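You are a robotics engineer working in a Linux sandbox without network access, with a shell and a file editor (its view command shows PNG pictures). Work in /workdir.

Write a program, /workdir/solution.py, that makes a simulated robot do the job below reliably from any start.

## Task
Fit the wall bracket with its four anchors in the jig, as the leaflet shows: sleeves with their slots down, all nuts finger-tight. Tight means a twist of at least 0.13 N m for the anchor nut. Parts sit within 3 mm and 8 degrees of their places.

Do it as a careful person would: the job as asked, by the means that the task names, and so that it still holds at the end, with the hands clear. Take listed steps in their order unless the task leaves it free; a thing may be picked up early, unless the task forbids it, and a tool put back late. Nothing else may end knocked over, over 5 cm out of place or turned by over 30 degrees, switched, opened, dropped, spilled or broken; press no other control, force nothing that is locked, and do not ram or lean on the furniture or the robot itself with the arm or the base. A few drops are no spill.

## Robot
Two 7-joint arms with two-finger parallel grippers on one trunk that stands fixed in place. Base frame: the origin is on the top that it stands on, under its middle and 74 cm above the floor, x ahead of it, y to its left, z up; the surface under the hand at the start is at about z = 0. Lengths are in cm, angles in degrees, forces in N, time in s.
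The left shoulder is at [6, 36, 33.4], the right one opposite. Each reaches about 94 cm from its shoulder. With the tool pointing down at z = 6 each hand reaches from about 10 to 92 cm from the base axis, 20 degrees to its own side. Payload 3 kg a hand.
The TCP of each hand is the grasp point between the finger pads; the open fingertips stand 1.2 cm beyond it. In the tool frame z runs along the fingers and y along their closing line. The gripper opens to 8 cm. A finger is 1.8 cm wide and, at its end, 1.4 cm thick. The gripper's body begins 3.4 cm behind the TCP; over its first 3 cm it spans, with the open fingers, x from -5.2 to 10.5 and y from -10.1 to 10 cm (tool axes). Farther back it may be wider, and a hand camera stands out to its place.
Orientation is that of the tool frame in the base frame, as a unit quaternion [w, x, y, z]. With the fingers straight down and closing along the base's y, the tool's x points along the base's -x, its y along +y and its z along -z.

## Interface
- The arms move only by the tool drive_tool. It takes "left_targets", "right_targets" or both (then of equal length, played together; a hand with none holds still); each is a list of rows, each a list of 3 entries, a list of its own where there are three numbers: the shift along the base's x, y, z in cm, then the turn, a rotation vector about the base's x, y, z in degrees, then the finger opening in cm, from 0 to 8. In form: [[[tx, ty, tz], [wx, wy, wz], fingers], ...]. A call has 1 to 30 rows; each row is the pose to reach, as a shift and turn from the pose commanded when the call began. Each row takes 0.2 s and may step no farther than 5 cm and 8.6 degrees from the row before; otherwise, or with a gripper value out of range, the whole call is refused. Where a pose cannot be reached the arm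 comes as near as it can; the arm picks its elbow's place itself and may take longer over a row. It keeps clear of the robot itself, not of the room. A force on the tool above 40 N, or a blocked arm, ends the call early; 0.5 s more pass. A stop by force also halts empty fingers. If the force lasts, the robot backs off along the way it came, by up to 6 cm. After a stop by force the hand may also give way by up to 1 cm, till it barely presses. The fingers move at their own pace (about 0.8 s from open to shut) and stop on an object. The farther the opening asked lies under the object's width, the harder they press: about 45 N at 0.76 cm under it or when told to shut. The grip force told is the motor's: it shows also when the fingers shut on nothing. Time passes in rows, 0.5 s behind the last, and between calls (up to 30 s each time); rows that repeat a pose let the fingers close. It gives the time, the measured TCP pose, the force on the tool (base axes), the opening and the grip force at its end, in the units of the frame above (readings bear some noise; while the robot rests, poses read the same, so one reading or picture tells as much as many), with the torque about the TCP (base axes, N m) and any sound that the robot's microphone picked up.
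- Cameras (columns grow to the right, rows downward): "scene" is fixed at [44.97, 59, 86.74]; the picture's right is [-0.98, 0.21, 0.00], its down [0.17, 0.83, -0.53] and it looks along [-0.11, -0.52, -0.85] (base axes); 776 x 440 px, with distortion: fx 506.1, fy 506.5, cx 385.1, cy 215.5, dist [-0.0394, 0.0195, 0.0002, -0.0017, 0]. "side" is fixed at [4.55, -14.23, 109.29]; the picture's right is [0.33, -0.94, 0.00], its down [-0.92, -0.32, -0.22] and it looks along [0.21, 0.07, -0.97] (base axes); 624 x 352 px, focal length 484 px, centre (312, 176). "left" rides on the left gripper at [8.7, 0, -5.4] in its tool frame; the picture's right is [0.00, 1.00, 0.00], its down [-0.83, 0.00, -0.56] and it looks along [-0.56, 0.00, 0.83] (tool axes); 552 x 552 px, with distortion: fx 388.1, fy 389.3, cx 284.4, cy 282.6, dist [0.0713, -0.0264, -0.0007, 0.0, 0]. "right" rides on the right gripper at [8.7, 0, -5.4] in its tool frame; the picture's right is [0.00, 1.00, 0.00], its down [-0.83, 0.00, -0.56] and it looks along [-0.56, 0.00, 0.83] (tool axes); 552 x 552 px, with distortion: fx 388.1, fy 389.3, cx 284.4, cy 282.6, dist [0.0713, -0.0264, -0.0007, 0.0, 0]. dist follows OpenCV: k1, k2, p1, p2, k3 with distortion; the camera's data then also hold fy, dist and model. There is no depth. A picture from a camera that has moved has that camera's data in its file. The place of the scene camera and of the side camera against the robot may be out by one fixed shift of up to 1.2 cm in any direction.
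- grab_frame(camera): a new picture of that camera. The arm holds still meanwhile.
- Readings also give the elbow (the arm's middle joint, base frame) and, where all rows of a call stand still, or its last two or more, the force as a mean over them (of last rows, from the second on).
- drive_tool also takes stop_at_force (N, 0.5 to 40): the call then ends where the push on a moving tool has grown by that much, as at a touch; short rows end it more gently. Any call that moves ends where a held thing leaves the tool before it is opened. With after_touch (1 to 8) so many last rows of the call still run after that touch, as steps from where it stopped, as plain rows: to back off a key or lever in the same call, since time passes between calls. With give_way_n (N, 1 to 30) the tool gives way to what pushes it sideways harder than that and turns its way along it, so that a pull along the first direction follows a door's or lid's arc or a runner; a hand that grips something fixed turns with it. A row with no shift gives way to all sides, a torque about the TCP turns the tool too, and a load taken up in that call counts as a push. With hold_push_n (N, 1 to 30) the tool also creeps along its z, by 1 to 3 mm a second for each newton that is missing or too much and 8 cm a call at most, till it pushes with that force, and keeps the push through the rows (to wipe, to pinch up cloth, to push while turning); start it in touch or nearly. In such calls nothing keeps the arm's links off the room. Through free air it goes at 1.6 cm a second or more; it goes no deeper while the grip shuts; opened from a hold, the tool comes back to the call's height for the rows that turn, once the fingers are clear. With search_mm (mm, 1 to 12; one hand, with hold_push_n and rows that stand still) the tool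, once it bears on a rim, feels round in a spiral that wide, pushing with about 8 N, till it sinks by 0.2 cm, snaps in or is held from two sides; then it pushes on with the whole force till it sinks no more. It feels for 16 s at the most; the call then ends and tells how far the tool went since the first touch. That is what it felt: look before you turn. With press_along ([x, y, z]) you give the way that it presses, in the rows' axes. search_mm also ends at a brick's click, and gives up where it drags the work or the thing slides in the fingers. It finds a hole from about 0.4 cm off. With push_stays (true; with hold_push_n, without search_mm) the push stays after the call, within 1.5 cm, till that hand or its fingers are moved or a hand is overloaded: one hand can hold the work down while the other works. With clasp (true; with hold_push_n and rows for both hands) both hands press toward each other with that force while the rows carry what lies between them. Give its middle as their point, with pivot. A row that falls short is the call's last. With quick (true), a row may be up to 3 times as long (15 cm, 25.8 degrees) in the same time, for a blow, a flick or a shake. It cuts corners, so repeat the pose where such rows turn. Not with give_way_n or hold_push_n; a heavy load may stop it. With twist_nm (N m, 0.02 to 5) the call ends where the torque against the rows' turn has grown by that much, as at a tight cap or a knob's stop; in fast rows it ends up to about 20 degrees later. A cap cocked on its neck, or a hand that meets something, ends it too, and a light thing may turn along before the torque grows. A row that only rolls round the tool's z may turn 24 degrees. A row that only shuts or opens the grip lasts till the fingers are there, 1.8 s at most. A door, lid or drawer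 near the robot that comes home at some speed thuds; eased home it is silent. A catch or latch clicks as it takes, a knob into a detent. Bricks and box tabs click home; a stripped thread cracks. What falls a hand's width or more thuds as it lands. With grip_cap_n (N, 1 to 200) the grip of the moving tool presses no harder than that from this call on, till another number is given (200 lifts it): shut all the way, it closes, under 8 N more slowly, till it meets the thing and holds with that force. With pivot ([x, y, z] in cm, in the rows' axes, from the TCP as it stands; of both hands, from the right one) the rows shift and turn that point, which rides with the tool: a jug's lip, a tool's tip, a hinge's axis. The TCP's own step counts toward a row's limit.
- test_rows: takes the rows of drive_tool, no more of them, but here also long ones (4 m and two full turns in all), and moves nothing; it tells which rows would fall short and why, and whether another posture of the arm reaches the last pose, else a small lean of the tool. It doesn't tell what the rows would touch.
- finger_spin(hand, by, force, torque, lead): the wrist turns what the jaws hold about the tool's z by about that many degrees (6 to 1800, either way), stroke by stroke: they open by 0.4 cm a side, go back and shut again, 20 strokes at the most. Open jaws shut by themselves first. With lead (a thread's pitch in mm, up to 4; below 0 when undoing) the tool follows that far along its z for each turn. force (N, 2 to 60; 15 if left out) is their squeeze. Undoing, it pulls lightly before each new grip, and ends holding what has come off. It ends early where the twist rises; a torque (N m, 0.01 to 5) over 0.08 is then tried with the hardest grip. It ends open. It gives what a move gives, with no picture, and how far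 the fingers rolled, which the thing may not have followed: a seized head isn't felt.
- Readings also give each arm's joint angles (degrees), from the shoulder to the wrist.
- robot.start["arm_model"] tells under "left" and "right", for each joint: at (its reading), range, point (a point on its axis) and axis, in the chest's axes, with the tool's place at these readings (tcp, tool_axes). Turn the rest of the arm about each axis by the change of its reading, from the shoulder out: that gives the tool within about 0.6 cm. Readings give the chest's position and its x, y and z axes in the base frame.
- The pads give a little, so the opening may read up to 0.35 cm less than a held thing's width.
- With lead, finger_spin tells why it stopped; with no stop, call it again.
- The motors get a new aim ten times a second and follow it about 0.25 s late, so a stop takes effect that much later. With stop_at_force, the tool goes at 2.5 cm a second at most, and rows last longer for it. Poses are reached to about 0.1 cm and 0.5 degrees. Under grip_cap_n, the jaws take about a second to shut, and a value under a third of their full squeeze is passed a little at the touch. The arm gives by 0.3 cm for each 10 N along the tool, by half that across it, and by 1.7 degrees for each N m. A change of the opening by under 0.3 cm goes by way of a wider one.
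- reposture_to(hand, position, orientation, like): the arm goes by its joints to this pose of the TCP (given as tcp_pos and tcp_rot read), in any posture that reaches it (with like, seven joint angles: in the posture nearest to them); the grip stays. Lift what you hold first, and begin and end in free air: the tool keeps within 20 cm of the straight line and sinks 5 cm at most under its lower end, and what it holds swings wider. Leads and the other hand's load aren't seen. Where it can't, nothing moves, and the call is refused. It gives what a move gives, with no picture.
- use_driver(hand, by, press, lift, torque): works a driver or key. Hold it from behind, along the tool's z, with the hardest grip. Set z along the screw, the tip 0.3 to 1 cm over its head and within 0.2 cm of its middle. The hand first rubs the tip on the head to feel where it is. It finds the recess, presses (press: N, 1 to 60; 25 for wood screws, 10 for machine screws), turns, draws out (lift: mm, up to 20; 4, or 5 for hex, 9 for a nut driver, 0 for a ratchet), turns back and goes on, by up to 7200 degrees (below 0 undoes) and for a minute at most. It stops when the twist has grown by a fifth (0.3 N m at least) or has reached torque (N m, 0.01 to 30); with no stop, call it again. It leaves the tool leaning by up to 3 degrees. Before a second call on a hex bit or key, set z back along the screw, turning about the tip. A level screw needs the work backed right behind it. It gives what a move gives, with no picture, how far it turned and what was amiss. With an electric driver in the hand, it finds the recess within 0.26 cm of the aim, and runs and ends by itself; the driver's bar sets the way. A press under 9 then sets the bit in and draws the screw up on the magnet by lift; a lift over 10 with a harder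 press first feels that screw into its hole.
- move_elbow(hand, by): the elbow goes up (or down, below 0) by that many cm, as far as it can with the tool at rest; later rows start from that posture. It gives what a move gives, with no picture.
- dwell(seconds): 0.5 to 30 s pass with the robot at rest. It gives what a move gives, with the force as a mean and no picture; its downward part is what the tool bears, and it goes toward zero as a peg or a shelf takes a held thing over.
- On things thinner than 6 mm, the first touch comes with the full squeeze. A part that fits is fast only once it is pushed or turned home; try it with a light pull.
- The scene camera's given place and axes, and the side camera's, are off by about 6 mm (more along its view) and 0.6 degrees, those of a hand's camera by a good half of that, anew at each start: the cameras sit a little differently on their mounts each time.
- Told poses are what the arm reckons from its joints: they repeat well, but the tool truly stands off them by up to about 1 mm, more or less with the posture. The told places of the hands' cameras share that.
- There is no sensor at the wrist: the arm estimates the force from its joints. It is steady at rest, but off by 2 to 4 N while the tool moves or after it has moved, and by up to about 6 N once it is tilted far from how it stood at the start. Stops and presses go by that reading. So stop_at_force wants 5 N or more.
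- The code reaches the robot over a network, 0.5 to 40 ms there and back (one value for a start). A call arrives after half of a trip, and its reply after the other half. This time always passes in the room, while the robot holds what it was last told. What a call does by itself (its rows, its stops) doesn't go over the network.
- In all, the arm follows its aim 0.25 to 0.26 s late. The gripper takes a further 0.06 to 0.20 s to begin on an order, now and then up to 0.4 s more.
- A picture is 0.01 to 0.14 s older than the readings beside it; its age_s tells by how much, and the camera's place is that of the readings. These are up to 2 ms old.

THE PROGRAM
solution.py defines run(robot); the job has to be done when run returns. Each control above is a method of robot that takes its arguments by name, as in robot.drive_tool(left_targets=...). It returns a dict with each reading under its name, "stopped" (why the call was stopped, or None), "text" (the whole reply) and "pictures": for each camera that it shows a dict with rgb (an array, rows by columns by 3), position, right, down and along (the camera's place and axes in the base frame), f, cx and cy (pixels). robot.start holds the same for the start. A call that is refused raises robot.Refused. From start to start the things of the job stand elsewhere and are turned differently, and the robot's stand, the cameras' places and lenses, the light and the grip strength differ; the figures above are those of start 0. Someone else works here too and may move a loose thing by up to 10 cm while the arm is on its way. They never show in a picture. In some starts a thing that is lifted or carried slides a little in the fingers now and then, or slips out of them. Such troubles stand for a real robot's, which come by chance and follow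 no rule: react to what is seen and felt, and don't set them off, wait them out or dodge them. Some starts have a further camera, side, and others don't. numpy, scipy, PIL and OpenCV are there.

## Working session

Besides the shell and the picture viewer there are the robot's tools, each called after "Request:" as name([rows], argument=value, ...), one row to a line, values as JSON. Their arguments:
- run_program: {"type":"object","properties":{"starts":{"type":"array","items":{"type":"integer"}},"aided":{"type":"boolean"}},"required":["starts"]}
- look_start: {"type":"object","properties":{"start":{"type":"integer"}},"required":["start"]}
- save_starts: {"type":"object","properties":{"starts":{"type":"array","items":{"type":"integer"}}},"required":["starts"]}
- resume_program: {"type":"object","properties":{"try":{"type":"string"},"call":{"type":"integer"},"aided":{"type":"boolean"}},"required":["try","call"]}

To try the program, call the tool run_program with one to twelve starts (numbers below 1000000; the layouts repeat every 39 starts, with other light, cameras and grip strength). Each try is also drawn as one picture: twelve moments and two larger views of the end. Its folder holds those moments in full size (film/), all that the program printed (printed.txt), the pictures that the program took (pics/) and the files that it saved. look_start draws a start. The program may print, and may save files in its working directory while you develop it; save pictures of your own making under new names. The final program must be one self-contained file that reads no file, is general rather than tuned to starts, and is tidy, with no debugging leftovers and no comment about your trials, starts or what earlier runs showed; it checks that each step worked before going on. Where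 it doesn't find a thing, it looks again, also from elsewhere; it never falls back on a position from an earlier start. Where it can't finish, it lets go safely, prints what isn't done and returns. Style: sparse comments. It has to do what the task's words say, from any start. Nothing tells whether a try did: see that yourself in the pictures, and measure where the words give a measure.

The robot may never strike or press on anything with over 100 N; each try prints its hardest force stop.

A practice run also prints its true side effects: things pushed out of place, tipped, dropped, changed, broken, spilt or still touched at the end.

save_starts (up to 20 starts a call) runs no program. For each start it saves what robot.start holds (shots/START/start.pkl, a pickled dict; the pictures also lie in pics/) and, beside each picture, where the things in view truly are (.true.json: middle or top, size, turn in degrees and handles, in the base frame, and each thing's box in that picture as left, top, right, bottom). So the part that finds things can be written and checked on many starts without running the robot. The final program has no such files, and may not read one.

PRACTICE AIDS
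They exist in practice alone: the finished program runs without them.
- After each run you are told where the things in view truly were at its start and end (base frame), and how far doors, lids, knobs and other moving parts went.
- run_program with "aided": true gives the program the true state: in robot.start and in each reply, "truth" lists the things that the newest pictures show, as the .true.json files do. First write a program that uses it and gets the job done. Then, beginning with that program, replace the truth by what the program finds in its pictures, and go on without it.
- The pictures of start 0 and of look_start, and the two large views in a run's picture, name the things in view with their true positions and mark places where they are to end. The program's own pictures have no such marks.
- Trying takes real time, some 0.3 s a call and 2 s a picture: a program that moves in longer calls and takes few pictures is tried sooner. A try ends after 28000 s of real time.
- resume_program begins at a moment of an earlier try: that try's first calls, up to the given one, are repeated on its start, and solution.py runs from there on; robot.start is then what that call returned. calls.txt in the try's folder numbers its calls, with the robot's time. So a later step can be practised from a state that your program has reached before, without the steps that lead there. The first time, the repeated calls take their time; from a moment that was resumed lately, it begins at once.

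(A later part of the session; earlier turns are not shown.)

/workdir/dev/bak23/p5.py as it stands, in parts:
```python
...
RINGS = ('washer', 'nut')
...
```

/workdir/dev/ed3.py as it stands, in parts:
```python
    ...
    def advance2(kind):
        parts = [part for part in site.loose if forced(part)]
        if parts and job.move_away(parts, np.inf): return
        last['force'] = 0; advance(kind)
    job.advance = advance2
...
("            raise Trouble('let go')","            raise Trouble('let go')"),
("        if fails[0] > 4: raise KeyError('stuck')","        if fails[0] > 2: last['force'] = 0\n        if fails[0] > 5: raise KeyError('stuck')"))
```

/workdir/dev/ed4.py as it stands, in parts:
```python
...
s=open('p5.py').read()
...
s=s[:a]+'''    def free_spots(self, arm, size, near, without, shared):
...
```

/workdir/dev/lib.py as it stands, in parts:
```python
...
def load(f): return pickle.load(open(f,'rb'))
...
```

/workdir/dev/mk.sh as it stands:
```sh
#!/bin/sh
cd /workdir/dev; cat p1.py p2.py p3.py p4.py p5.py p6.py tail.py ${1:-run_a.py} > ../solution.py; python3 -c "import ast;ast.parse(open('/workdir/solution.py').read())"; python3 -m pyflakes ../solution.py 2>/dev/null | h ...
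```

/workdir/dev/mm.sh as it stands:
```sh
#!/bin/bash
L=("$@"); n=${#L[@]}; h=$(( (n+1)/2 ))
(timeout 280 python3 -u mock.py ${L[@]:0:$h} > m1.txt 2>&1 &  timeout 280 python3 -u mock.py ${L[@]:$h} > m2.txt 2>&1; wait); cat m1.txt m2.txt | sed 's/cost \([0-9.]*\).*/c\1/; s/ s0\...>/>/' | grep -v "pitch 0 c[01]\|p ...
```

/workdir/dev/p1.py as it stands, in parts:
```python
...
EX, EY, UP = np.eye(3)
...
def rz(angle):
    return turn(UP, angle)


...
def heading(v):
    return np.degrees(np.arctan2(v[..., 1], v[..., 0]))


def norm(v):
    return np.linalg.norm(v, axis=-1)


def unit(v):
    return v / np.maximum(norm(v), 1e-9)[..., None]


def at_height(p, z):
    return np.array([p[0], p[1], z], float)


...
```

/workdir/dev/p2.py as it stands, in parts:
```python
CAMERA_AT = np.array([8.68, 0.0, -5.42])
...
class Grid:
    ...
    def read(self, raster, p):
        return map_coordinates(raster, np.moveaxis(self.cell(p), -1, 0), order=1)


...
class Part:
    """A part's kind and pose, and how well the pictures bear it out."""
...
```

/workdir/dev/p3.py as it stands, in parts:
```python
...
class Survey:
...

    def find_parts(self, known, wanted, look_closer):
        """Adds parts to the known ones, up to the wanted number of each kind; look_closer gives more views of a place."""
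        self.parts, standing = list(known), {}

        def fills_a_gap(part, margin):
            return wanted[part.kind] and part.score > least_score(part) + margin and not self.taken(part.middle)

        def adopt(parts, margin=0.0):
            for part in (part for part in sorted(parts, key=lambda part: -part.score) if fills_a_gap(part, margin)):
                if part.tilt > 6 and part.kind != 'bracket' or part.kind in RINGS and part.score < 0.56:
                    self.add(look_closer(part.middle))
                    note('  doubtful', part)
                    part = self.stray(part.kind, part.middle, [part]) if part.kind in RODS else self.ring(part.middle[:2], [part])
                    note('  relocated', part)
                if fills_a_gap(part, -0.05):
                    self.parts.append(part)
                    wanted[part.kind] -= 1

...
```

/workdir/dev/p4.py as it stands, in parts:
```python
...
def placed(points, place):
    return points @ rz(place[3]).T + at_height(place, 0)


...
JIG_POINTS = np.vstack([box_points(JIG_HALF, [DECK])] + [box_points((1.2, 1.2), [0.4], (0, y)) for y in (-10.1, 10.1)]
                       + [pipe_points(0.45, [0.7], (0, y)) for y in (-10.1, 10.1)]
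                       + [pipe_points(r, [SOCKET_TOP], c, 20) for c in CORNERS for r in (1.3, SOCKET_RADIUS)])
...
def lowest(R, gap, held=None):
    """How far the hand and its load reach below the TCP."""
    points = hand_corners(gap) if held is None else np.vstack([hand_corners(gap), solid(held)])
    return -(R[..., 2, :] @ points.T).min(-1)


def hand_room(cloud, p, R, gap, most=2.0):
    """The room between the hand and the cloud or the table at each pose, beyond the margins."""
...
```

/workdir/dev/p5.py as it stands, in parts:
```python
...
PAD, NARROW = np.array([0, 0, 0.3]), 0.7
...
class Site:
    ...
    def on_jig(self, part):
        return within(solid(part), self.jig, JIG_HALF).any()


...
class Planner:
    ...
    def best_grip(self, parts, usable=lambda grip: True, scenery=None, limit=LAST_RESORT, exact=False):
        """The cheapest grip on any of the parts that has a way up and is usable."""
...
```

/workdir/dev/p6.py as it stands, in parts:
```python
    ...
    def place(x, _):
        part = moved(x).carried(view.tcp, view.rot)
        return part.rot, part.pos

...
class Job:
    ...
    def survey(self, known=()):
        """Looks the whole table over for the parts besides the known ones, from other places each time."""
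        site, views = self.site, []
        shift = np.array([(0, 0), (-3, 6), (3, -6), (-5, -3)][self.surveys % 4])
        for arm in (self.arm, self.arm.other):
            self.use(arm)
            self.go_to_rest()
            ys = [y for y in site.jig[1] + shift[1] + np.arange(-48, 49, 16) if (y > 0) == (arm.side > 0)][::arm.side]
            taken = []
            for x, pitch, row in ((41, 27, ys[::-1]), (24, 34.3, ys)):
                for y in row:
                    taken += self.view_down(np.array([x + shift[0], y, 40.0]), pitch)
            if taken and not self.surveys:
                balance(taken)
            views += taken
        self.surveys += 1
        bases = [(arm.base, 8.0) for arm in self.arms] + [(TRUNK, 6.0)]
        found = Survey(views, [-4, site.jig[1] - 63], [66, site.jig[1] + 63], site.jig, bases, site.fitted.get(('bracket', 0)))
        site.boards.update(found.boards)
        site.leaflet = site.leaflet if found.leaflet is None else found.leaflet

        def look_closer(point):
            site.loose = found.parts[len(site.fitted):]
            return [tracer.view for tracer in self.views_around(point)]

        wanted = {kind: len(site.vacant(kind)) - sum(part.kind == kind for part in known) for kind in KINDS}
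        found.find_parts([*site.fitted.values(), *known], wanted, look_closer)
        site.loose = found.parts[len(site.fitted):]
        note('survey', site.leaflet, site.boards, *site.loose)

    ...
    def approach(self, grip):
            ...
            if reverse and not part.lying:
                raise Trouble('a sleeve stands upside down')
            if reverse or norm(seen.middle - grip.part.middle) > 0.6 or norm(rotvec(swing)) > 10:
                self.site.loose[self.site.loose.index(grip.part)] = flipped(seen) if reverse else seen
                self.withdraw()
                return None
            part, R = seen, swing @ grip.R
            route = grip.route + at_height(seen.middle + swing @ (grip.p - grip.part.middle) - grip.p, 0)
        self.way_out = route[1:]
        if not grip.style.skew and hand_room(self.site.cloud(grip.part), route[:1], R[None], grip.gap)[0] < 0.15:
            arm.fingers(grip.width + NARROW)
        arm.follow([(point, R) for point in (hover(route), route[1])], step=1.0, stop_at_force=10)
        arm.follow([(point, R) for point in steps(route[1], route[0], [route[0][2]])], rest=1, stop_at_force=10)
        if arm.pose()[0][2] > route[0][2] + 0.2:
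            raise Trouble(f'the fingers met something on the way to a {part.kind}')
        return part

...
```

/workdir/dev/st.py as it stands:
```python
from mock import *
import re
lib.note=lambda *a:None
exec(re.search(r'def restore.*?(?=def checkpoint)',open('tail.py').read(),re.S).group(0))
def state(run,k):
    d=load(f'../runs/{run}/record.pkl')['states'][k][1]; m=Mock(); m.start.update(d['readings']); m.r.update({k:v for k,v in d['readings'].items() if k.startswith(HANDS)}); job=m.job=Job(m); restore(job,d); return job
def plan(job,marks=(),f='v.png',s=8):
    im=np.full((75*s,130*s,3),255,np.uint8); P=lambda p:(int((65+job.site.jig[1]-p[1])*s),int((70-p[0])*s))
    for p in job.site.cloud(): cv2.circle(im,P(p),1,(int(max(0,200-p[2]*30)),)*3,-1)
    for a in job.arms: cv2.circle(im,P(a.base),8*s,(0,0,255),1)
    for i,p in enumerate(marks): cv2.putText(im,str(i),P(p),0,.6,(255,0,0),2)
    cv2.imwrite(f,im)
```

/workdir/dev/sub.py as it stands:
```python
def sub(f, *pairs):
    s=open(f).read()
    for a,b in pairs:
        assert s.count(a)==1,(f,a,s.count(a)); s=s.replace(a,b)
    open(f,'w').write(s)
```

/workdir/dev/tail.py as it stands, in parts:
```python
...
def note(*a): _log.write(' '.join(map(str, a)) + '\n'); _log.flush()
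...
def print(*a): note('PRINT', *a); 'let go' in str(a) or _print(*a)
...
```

```bash
cd /workdir/dev; ./mk.sh; cat > e9.py <<'E'
from st import *
import json
S=load('../runs/028_start626/record.pkl')['states']; print([s[0] for s in S])
jig=np.array([32,-2.0,0,0]); cloud=placed(JIG_POINTS,jig)
for n in ['139_left','187_right','234_left','280_right','326_left']:
    c=json.load(open(f'../runs/027_start626/pics/{n}.json'))
    A=np.array([c['right'],c['down'],c['along']]); T=np.array([[0,1,0],[-.83,0,-.56],[-.56,0,.83]]); T/=norm(T)[:,None]
    R=A.T@T; p=np.array(c['position'])-R@CAMERA_AT
    yaw=heading(R[:,1])-90; pitch=np.degrees(np.arcsin(R[2,0]))
    print(n,p.round(2),round(yaw,1),round(pitch,1),[round(hand_room(cloud,(p-3.2*UP+d*EX)[None],R[None],2.56)[0],2) for d in (-.2,-.1,0,.1,.2)])
E
python3 e9.py; sed -n 100,108p p2.py
```

```text
[('advance', 'bolt'), ('advance', 'bolt'), ('advance', 'bolt'), ('advance', 'bolt'), ('end',)]
139_left [31.9   5.17  6.09] 8.0 19.8 [np.float64(-0.01), np.float64(0.08), np.float64(0.15), np.float64(0.14), np.float64(0.13)]
187_right [31.68  4.97  5.98] 7.6 19.8 [np.float64(-0.12), np.float64(-0.11), np.float64(-0.02), np.float64(0.07), np.float64(0.03)]
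234_left [31.6   5.12  5.97] -173.4 -10.1 [np.float64(-0.12), np.float64(-0.07), np.float64(0.03), np.float64(0.12), np.float64(0.11)]
280_right [31.53  4.96  5.93] -173.7 -20.2 [np.float64(-0.12), np.float64(-0.12), np.float64(-0.12), np.float64(-0.09), np.float64(-0.0)]
326_left [32.25  5.06  6.01] -3.2 9.8 [np.float64(0.16), np.float64(0.15), np.float64(0.16), np.float64(0.17), np.float64(0.08)]


# Part sizes. A part's own z runs along its axis, from its lower end as it is fitted.
DECK, RAIL = 1.2, 2.0
JIG_HALF, SOCKET_RADIUS, SOCKET_TOP = np.array([6.1, 8.88]), 1.84, 2.2
CORNERS = np.array([[3.2, 5.2, 0], [3.2, -5.2, 0], [-3.2, 5.2, 0], [-3.2, -5.2, 0]])
CROSSWISE = (0, 3, 1, 2)
PLATE_HALF, PLATE_TOP, LUG_TOP = np.array([4.8, 7.0]), 0.4, 4.6
LENGTH = {'bolt': 9.4, 'sleeve': 6.0, 'bracket': LUG_TOP, 'washer': 0.25, 'nut': 1.0}
```

```bash
cd /workdir/dev; cat run_d.py; sed -n 300,444p p5.py; cat tail.py
```

```text
CHANCE = dict(bolt=.5, sleeve=.5, bracket=.35, washer=.4, nut=.5)
def run(robot):
    global grip_styles
    rng = np.random.default_rng(int(robot.start['pictures']['left']['rgb'].sum()))
    job = _S['job'] = Job(Spy(robot)); site = job.site; dropped = set(); last = {}; fails = [0]
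    plain = grip_styles
    def styles(part, floor):
        S = plain(part, floor)
        if not last.get('force'): return S
        if part.kind in RODS and part.lying: return [s._replace(cost=s.cost + 20 * (not (abs(s.skew) >= last['force'] or s.width > 5 and s.pitch >= last['force']))) for s in S]
        return [s._replace(cost=s.cost + 20 * (s.pinch and s.pitch < min(last['force'], 45) - 10)) for s in S]
    pick, install, survey, recover = job.pick, job.install, job.survey, job.recover
    def pick2(grip):
        last['grip'] = grip; note('  style', grip.style._replace(yaws=0)); return pick(grip)
    best = job.planner.best_grip
    def best2(parts, usable=lambda grip: True, scenery=None, limit=LAST_RESORT, exact=False):
        global grip_styles
        grip_styles = styles if scenery is None and not job.planner.failed else plain
        try: return best(parts, usable, scenery, limit, exact)
        finally: grip_styles = plain
    job.planner.best_grip = best2
    def install2(corner):
        arm = job.arm; kind = arm.held.kind
        if (kind, corner) not in dropped and rng.uniform() < CHANCE[kind]:
            p, R = arm.pose(); route = last['grip'].route
            if rng.uniform() < .55:
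                path = samples(route, .5); k = rng.integers(3, len(path)); how = 'lift'
                arm.follow([(x, R) for x in path[:k - 1:-2]] + [(path[k], R)], rest=1)
                job.way_out = route[1:]
            else:
                p1, R1, q = job.planner.insertion(arm, arm.held, corner); how = 'travel'
                p1 = at_height(p1, site.height(R1, arm.opening, arm.held)); job.travel(q, p1, R1)
                d = at_height(p - p1, 0); x = p1 + unit(d) * min(norm(d), rng.uniform(0, 16))
                if np.isfinite(job.planner.rate(arm, x[None], R1[None], 3, site.cloud())[1][0]): arm.move(x, R1, rest=1)
            dropped.add((kind, corner)); note('DROP', kind, corner, how, arm.held.carried(*arm.pose()))
            arm.let_go(arm.width + 1); arm.drive([(np.zeros(3), np.zeros(3))] * 5); fails[0] = 0; last['kind'] = kind
            last['force'] = rng.choice([0, 0, 25, 45, 60]); job.planner.failed.clear()
            raise Trouble('let go')
        dropped.add((kind, corner)); install(corner); fails[0] = 0
        if kind == 'nut' and len(site.vacant('nut')) < 3: raise KeyError('enough')
    def recover2():
        fails[0] += 1
        if fails[0] > 4: raise KeyError('stuck')
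        n = len(_S['pics']); recover(); seen = {}
        for pic in _S['pics'][n:]:
            for t in pic['truth'] or []:
                if t['name'].split()[-1] == last.get('kind'): seen[tuple(np.round(t['centre'], 0))] = t
        for t in seen.values():
            near = min(site.parts(), key=lambda p: norm(p.middle - t['centre']) + 2 * (p.kind != last['kind']))
            if near not in site.fitted.values() and (t['tilt'] > 3 or last['kind'] not in RODS and abs(t['centre'][2] - 2.12) > .1) or norm(near.middle - t['centre']) > .4:
                note('LANDED', last['kind'], t['centre'], 'y', t['yaw'], 't', t['tilt'], 'found', near, 'off %.2f' % norm(near.middle - t['centre']))
    job.pick, job.install, job.recover = pick2, install2, recover2
    try:
        job.prepare(); job.assemble()
    except KeyError as e: print('END', e, len(site.fitted))
    except Exception:
        note(traceback.format_exc()); _print(traceback.format_exc()[-300:])
    checkpoint(job, 'end')
            while waiting and waiting[0].cost < min(bound + 0.4 * (bound > style.cost), limit):
                grip = waiting.pop(0)
                if self.way_up(grip, clouds[grip.part]) and usable(grip):
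                    return grip
        return None

    def deliveries(self, arm, held, p, R, cloud, extra):
        """Those poses at which a held part can be let go of, the best first, with the posture at the travelling height."""
        gap = max(WIDTH[held.kind], abs(held.axis[1]) * LENGTH[held.kind]) + 0.8
        q, cost = self.rate(arm, p, R, gap, cloud)
        cost = cost + extra + np.abs(q - arm.joints()).max(1) / 300
        if held.kind == 'nut' and p[0, 2] > TIP:
            cost += arm.roll_left(q, 1) / 50 + np.where(q[:, 3] > MOST_FOLDED, np.inf, 0)
        for k in np.argsort(cost)[:min(np.isfinite(cost).sum(), 8)]:
            path = samples(np.array([p[k], at_height(p[k], self.site.height(R[k], gap, held))]), 2.5)
            turns = np.tile(R[k], (len(path), 1, 1))
            postures, costs = self.rate(arm, path, turns, gap, cloud, q[k])
            if np.isfinite(costs).all() and (held.kind != 'bracket' or p[k, 2] > TIP or load_is_clear(cloud, held, path, turns)):
                yield p[k], R[k], postures[-1]

    def insertion(self, arm, held, corner, without=None):
        """How a held part is brought into its place, or None."""
        seat = self.site.seat(held.kind, corner, arm.jig, RELEASE[held.kind])
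        options = list(itertools.product((0, 1.5, 3.0) if held.kind == 'sleeve' else (0,), range(0, 360, SYMMETRY[held.kind])))
        R, higher = np.array([rz(a) @ seat.rot @ held.rot.T for _, a in options]), np.array(options)[:, 0]
        p = seat.pos - R @ held.pos + np.outer(higher, UP)
        return next(self.deliveries(arm, held, p, R, self.site.cloud(without), higher / 2), None)

    def nut_grip(self, nut):
        """The arm, posture and pose in which to take a nut on its bolt, with room to turn it."""
        R = np.array([tool(nut.yaw + 30 + a) for a in range(0, 360, 60)])
        p, options = np.tile(nut.pos + NUT_HOLD * UP, (6, 1)), []
        cloud = self.site.cloud(parts=self.site.loose + [part for part in self.site.fitted.values() if part.kind != 'washer'])
        for arm in self.arms:
            q, cost = self.rate(arm, p, R, NUT_GAP, cloud)
            cost += 2 * arm.parked + 5 * (arm.roll_left(q, -1) < 120) + 5 * (q[:, 3] > MOST_FOLDED) + np.abs(q - arm.joints()).max(1) / 200
            options += [(cost[k], arm, q[k], p[k], R[k]) for k in np.nonzero(np.isfinite(cost))[0]]
        if not options:
            raise Trouble('no hand can get at a nut on its bolt')
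        return min(options, key=lambda option: option[0])[1:]

    def serving(self, kind):
        """The arms that reach the next place for a kind of part with their fingers down."""
        seat = self.site.seat(kind, self.site.vacant(kind)[0])
        p, R = np.tile(at_height(seat.pos, TIP + 1), (4, 1)), np.array([tool(yaw) for yaw in range(0, 360, 90)])
        postures = (arm.kin.solve(p, R, arm.seeds(p, R), 24) for arm in self.arms)
        return [arm for arm, (q, solved) in zip(self.arms, postures) if (solved & (q[:, 3] < MOST_FOLDED)).any()] or self.arms

    def free_spots(self, arm, size, near, without, shared):
        """Open places on the table within the arm's easy reach, and if shared within the other's too; the best ones first."""
        site = self.site
        spots = lattice((20, 2), (50, 2), (0, 1)) + at_height(site.jig, 0)
        cloud = site.cloud(without)
        low, tall = (cKDTree(cloud[cloud[:, 2] > z, :2]).query(spots[:, :2])[0] for z in (0.05, 4.0))
        assembly = norm(np.maximum(np.abs((spots - at_height(site.jig, 0)) @ rz(site.jig[3]))[:, :2] - PLATE_HALF, 0))
        own, other = (norm(spots[:, :2] - one.base[:2]) for one in (arm, arm.other))
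        cost = (norm(spots - near) / 40 + np.clip(size + 3.5 - low, 0, 9) + np.clip(8 - tall, 0, 9) / 2
                + np.clip(10 - assembly, 0, 9) / 2 + np.clip(30 - own, 0, 99) / 2 + np.clip(own - 62, 0, 99) / 4
                + np.clip(24 - other, 0, 99) / 2 + np.clip(20 - spots[:, 0], 0, 99) / 4)
        if shared:
            cost += np.clip(30 - other, 0, 99) / 2 + np.clip(other - 62, 0, 99) / 4
        cost[(low < size + 1.2) | (assembly < 6)] = np.inf
        for place in self.shunned:
            cost[norm(spots - place) < 13 + size] = np.inf
        chosen = []
        for k in np.argsort(cost)[:min(np.isfinite(cost).sum(), 250)]:
            if all(norm(spots[k] - spot) > 5 for spot in chosen):
                chosen.append(spots[k])
        return chosen[:8]

    def placings(self, arm, held, pitches, near, without, flat):
        """For one free spot after another, ways to set a held part down at one of the pitches, each with the part at rest."""
        R = np.array([tool(yaw, pitch) for pitch in pitches for yaw in range(0, 360, 30)])
        drop = np.maximum(lowest(R, WIDTH[held.kind] + 0.8) + 0.08, -(R[:, 2] @ solid(held).T).min(1))
        size = 8.5 if held.kind == 'bracket' else max(1.5, flat * LENGTH[held.kind] / 2)
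        cloud = self.site.cloud(without)
        for spot in self.free_spots(arm, size, near, without, not flat and arm not in self.serving(held.kind)):
            p = np.c_[spot[:2] - (R @ held.middle)[:, :2], drop]
            for found in itertools.islice(self.deliveries(arm, held, p, R, cloud, np.repeat(list(pitches.values()), 12)), 8 if flat else 1):
                yield found, at_rest(held.carried(*found[:2]))

    def deposit(self, arm, held, near, without=None):
        """Where and how to set a held part down, as upright as the hand can turn it, so that it is easy to take again."""
        site, ring, serving = self.site, held.kind in RINGS, self.serving(held.kind)
        natural = wrap(np.degrees(np.arctan2(held.axis[0], -held.axis[2])), 180 if ring else 360)
        attitudes = [({pitch: 2 + abs(pitch - natural) / 15 for pitch in (-25, -12, 0, 25, 45) if ring} | {natural: 0}, False)]
        if abs(held.axis[1]) > 0.7:
            attitudes = [({0: 0}, True)]
        elif abs(natural) > 30 and held.kind in RODS:
            level = wrap(natural + 90, 180)
            attitudes += [({np.clip(level, -24, 55): 3, level: 0}, True)] * bool(-45 < level < 80)
        later = site.assembly(held.kind) + [part for part in site.loose if part is not without and KINDS.index(part.kind) > KINDS.index(held.kind)]
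        best, limit = None, 8.0
        for pitches, flat in attitudes:
            for found, part in self.placings(arm, held, pitches, near, without, flat):
                again = self.best_grip([part], lambda grip: part.lying or grip.arm in serving, later, limit, exact=part.kind in RODS)
                if again and again.cost < 1.4 + 1.2 * (part.kind == 'washer'):
                    return found
                if again or not best:
                    best, limit = found, again.cost if again else limit
            if limit < 4:
                break
        return best

    def line(self, arm, start, goal, cloud, sag=np.inf):
        """The tool's poses on the joints' straight way, lifted by sag at most to pass over the work; None where it isn't clear."""
        q = np.linspace(start, goal, int(np.abs(goal - start).max()) + 2)
        p, R = arm.kin.forward(q)[:2]
        lift = np.maximum(self.site.height(R, arm.opening, arm.held) - p[:, 2], 0)
        p[:, 2] += lift
        steps = np.maximum(norm(np.diff(p, axis=0)) / 3.8, norm(rotvec(R[1:] @ R[:-1].transpose(0, 2, 1))) / 7.0)
        k = np.unique(np.searchsorted(np.cumsum(steps), np.arange(1, steps.sum() - 0.3, 0.95)))
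        q, p, R = q[k], p[k], R[k]
        if not len(k) or (lift.max() <= sag and min(arm.body_room(p, R).min() + 0.3, arm.link_room(q, cloud).min() + 1) > 0
                          and hand_room(cloud, p, R, arm.opening).min() > 0 and foremost(p, R, arm.opening).max() < FAR_SIDE + 1
                          and (arm.held is None or load_is_clear(cloud, arm.held, p, R))):
            return list(zip(p, R))
        return None

    def flight(self, arm, goal):
        """Tool poses that lead high over the work to a posture, or None."""
        cloud, start = self.site.cloud(), arm.nominal()
        for via in ([], [arm.hub(start)], [arm.hub(goal)], [arm.hub(start), arm.hub(goal)], [arm.hub(start, 0), arm.hub(goal, 0)]):
            stops = [start, *via, goal]
            legs = [self.line(arm, a, b, cloud) for a, b in zip(stops, stops[1:])]
            if all(leg is not None for leg in legs):
                return sum(legs, [])
        return None

    def aloft(self, arm, q, cloud):
        """A posture and its pose over that of q, high enough for a move by the joints, or None."""
        p, R = arm.kin.forward(q)[:2]
        p[:, 2] = np.maximum(p[:, 2], self.site.height(R, arm.opening, arm.held) + SINK)
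        for out in (0, 5, -5):
            place = p + out * unit(at_height(p[0] - arm.base, 0))
            posture, solved = arm.kin.solve(place, R, q, 24)
            if solved[0] and arm.body_room(place, R)[0] > 0 and hand_room(cloud, place, R, arm.opening)[0] > 0:
                return posture[0], place[0], R[0]
        return None

    def swing(self, arm, goal):
        """The two ends of a clear move by the joints, or None."""
        cloud = self.site.cloud()
        ends = [self.aloft(arm, q, cloud) for q in (arm.joints(), goal)]
        return ends if all(ends) and self.line(arm, ends[0][0], ends[1][0], cloud, 0) is not None else None


import pickle, time, traceback, os
np.set_printoptions(precision=2, suppress=True, linewidth=250)
_log = open('log.txt', 'w'); _t0 = time.time(); _S = {'pics': [], 'calls': 0, 'clock': 0}
def note(*a): _log.write(' '.join(map(str, a)) + '\n'); _log.flush()
_print = print
def print(*a): note('PRINT', *a); 'let go' in str(a) or _print(*a)
Part.__repr__ = lambda s: '<%s %s y%.0f t%.0f s%.2f>' % (s.kind, s.middle, s.yaw, s.tilt, s.score)
def remarks(r):
    x = [l[:150] for l in r['text'].split('\n') if not l.startswith(('left_', 'right_', 'chest', 'clock', 'left joints', 'right joints', 'taken'))]
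    return '#%d %.0fs %s' % (_S['calls'], time.time() - _t0, x or '')
class Spy:
    def __init__(s, robot): s.robot = robot; s.start = robot.start; s.Refused = robot.Refused
    def __getattr__(s, name):
        def call(**kw):
            _S['calls'] += 1
            try: r = getattr(s.robot, name)(**kw)
            except s.robot.Refused as e: note('  REFUSED', name, e); raise
            _S['clock'] = r.get('clock', _S['clock'])
            if name == 'grab_frame':
                job = _S['job']; arm = job.arm; pic = {k: v for k, v in r['pictures'][kw['camera']].items() if k != 'rgb'}
                _S['pics'].append(dict(call=_S['calls'], pic=pic, hand=kw['camera'], tcp=np.array(r.get(arm.hand + '_tcp_pos', arm.pose()[0])), gap=arm.read('finger_gap'), truth=r.get('truth'), held=arm.held and (arm.held.kind, arm.held.pos, arm.held.rot), by=[f.name for f in traceback.extract_stack()[-8:-3]]))
                if r.get('truth') and job.site.jig is not None:
                    T = [t for t in r['truth'] if 'block' not in t['name'] and 'jig' not in t['name'] and (norm(np.array(t['centre'][:2]) - arm.pose()[0][:2]) < 4.5 or 'bracket' in t['name'] and t['centre'][2] > 9) and 'survey' not in _S['pics'][-1]['by']]
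                    if T: note('    TRUTH', *['%s %s y%d t%d' % (t['name'].split()[-1], t['centre'], t['yaw'], t['tilt']) for t in T])
            return r
        return call
def dump(job):
    P = lambda p: (p.kind, p.pos, p.rot, p.score)
    site = job.site
    return dict(jig=site.jig, leaflet=site.leaflet, boards=dict(site.boards), loose=[P(p) for p in site.loose], fitted={k: P(p) for k, p in site.fitted.items()}, lean=site.lean.copy(),
                arms=[dict(offset=a.mount.offset, gain=a.mount.gain, jig=a.jig, held=a.held and P(a.held), width=a.width, cap=a.cap, opening=a.opening, parked=a.parked) for a in job.arms],
                arm=job.arms.index(job.arm), surveys=job.surveys, readings={k: v for k, v in job.arm.readings.items() if k not in ('pictures', 'truth')}, calls=_S['calls'], clock=_S['clock'], way_out=job.way_out, tightened=dict(job.tightened))
def restore(job, d):
    site = job.site; site.jig, site.leaflet, site.lean = d['jig'], d['leaflet'], d['lean']; site.boards.update(d['boards'])
    site.loose = [Part(*p) for p in d['loose']]; site.fitted = {k: Part(*p) for k, p in d['fitted'].items()}
    for a, e in zip(job.arms, d['arms']):
        a.mount.offset, a.mount.gain, a.jig, a.held, a.width, a.opening, a.parked = e['offset'], e['gain'], e['jig'], e['held'] and Part(*e['held']), e['width'], e['opening'], e['parked']
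    for a, e in zip(job.arms, d['arms']): a.cap = e.get('cap', 200)
    job.tightened = d.get('tightened', {})
    job.arm, job.surveys, job.way_out = job.arms[d['arm']], d['surveys'], d['way_out']
def checkpoint(job, *tag):
    _S.setdefault('states', []).append((tag, dump(job))); note('CHECKPOINT', len(_S['states']) - 1, *tag, 'call', _S['calls'], 'clock', _S['clock'])
    save()
def save(): pickle.dump({k: v for k, v in _S.items() if k != 'job'}, open('record.pkl', 'wb'))
_advance = Job.advance
def _adv(self, kind):
    checkpoint(self, 'advance', kind); t = time.process_time(); _advance(self, kind); note('cpu', round(time.process_time() - t, 1))
Job.advance = _adv
```

```bash
cd /workdir/dev; python3 - <<'E'
from sub import sub
sub('p5.py',('''    def deliveries(self, arm, held, p, R, cloud, extra):''','''    def eased(self, grip, nut, route, R):
        """The way and turn of a grip on a nut, changed a little where that gives the fingers more room at their sides."""
        gap, cloud, ahead = grip.width + NARROW, self.site.cloud(grip.part), unit(at_height(R[:, 0], 0))
        shifts = [shift for shift in (0, -0.12, 0.12, -0.24, 0.24) if abs(grip.style.shift + shift) <= max(0.3, abs(grip.style.shift))]
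        changes = list(itertools.product(shifts, (0, -4, 4, -8, 8)))
        p = np.array([nut.pos + rz(angle) @ (route[0] + shift * ahead - nut.pos) for shift, angle in changes])
        turns = np.array([rz(angle) @ R for _, angle in changes])
        room = hand_room(cloud[cloud[:, 2] > route[0][2] - lowest(R, gap)], p, turns, gap, 0.2)
        k = np.argmax(room - np.abs(changes) @ [0.1, 0.004])
        return route + p[k] - route[0], turns[k]

    def deliveries(self, arm, held, p, R, cloud, extra):'''))
sub('p6.py',('''        self.way_out = route[1:]
        if not grip.style.skew and''','''        if part.kind == 'nut' and part.tilt < 8:
            note('  easing', route[0], heading(R[:, 1]) - 90)
            route, R = self.planner.eased(grip, part, route, R)
            note('  eased', route[0], heading(R[:, 1]) - 90)
        self.way_out = route[1:]
        if not grip.style.skew and'''),
("found.find_parts([*site.fitted.values(), *known], wanted, look_closer)","found.find_parts([*site.fitted.values(), *known], wanted, look_closer, [grip.part for grip in self.planner.failed])"))
sub('p3.py',('''    def find_parts(self, known, wanted, look_closer):
        """Adds parts to the known ones, up to the wanted number of each kind; look_closer gives more views of a place."""''','''    def find_parts(self, known, wanted, look_closer, missed=()):
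        """Adds parts to the known ones, up to the wanted number of each kind; look_closer gives more views of a doubtful or missed one."""'''),
('''                if part.tilt > 6 and part.kind != 'bracket' or part.kind in RINGS and part.score < 0.56:
''','''                again = any(norm(other.middle - part.middle) < 1 for other in missed)
                if part.tilt > 6 and part.kind != 'bracket' or part.kind in RINGS and part.score < 0.56 + 0.12 * again:
'''))
E
./mk.sh; cat > e9.py <<'E'
from st import *
job=state('028_start626',2); site=job.site
nut=[p for p in site.loose if site.on_jig(p)][0]; print(nut)
g=job.planner.best_grip([nut]); print(g.style._replace(yaws=0),g.p,heading(g.R[:,1])-90)
for dx in (0,-.05,-.1,-.15):
    n=Part('nut',nut.pos+dx*EX,nut.rot); r,R=job.planner.eased(g,n,g.route+dx*EX,g.R); c=site.cloud(nut); c=c[c[:,2]>1.4]
    print(dx,r[0],round(heading(R[:,1])-90,1),hand_room(c,(g.p+dx*EX)[None],g.R[None],2.56),hand_room(c,r[:1],R[None],2.56))
E
python3 e9.py; R=1 G="ok\|FAIL\|Error\|MOCK\|Trying" ./mm.sh 2 7 19 21 | uniq -c
```

```text
<nut [31.69  5.07  1.75] y-2 t0 s0.70>
Style(cost=1.0, pitch=20, yaws=0, width=1.86, slack=1.4, shift=0, lift=0, back=0, down=0, skew=0, roll=0, pinch=False) [31.74  5.08  2.79] 7.755234485585589
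0 [31.98  5.11  2.79] 7.8 [0.03] [0.21]
-0.05 [31.93  5.11  2.79] 7.8 [-0.01] [0.21]
-0.1 [31.88  5.11  2.79] 7.8 [-0.06] [0.16]
-0.15 [31.83  5.11  2.79] 7.8 [-0.11] [0.12]
      1 2 ok sim 813 calls 534 swings 59 cpu 16
      1 7 ok sim 760 calls 500 swings 47 cpu 14
      1 Trying again: a washer cannot be brought to its place as it is held
      1 19 ok sim 868 calls 571 swings 67 cpu 25
      1 21 ok sim 784 calls 524 swings 51 cpu 13
```

```bash
cd /workdir/dev; python3 - <<'E'
s=open('run_d.py').read()
s=s.replace("last['force'] = rng.choice([0, 0, 25, 45, 60]);","last['force'] = 0;").replace("CHANCE = dict(bolt=.5, sleeve=.5, bracket=.35, washer=.4, nut=.5)","CHANCE = dict(bolt=.65, sleeve=.6, bracket=.35, washer=.4, nut=.7)").replace("fails[0] > 4","fails[0] > 5")
open('run_n.py','w').write(s)
E
./mk.sh run_n.py
```

```text
(no output)
```

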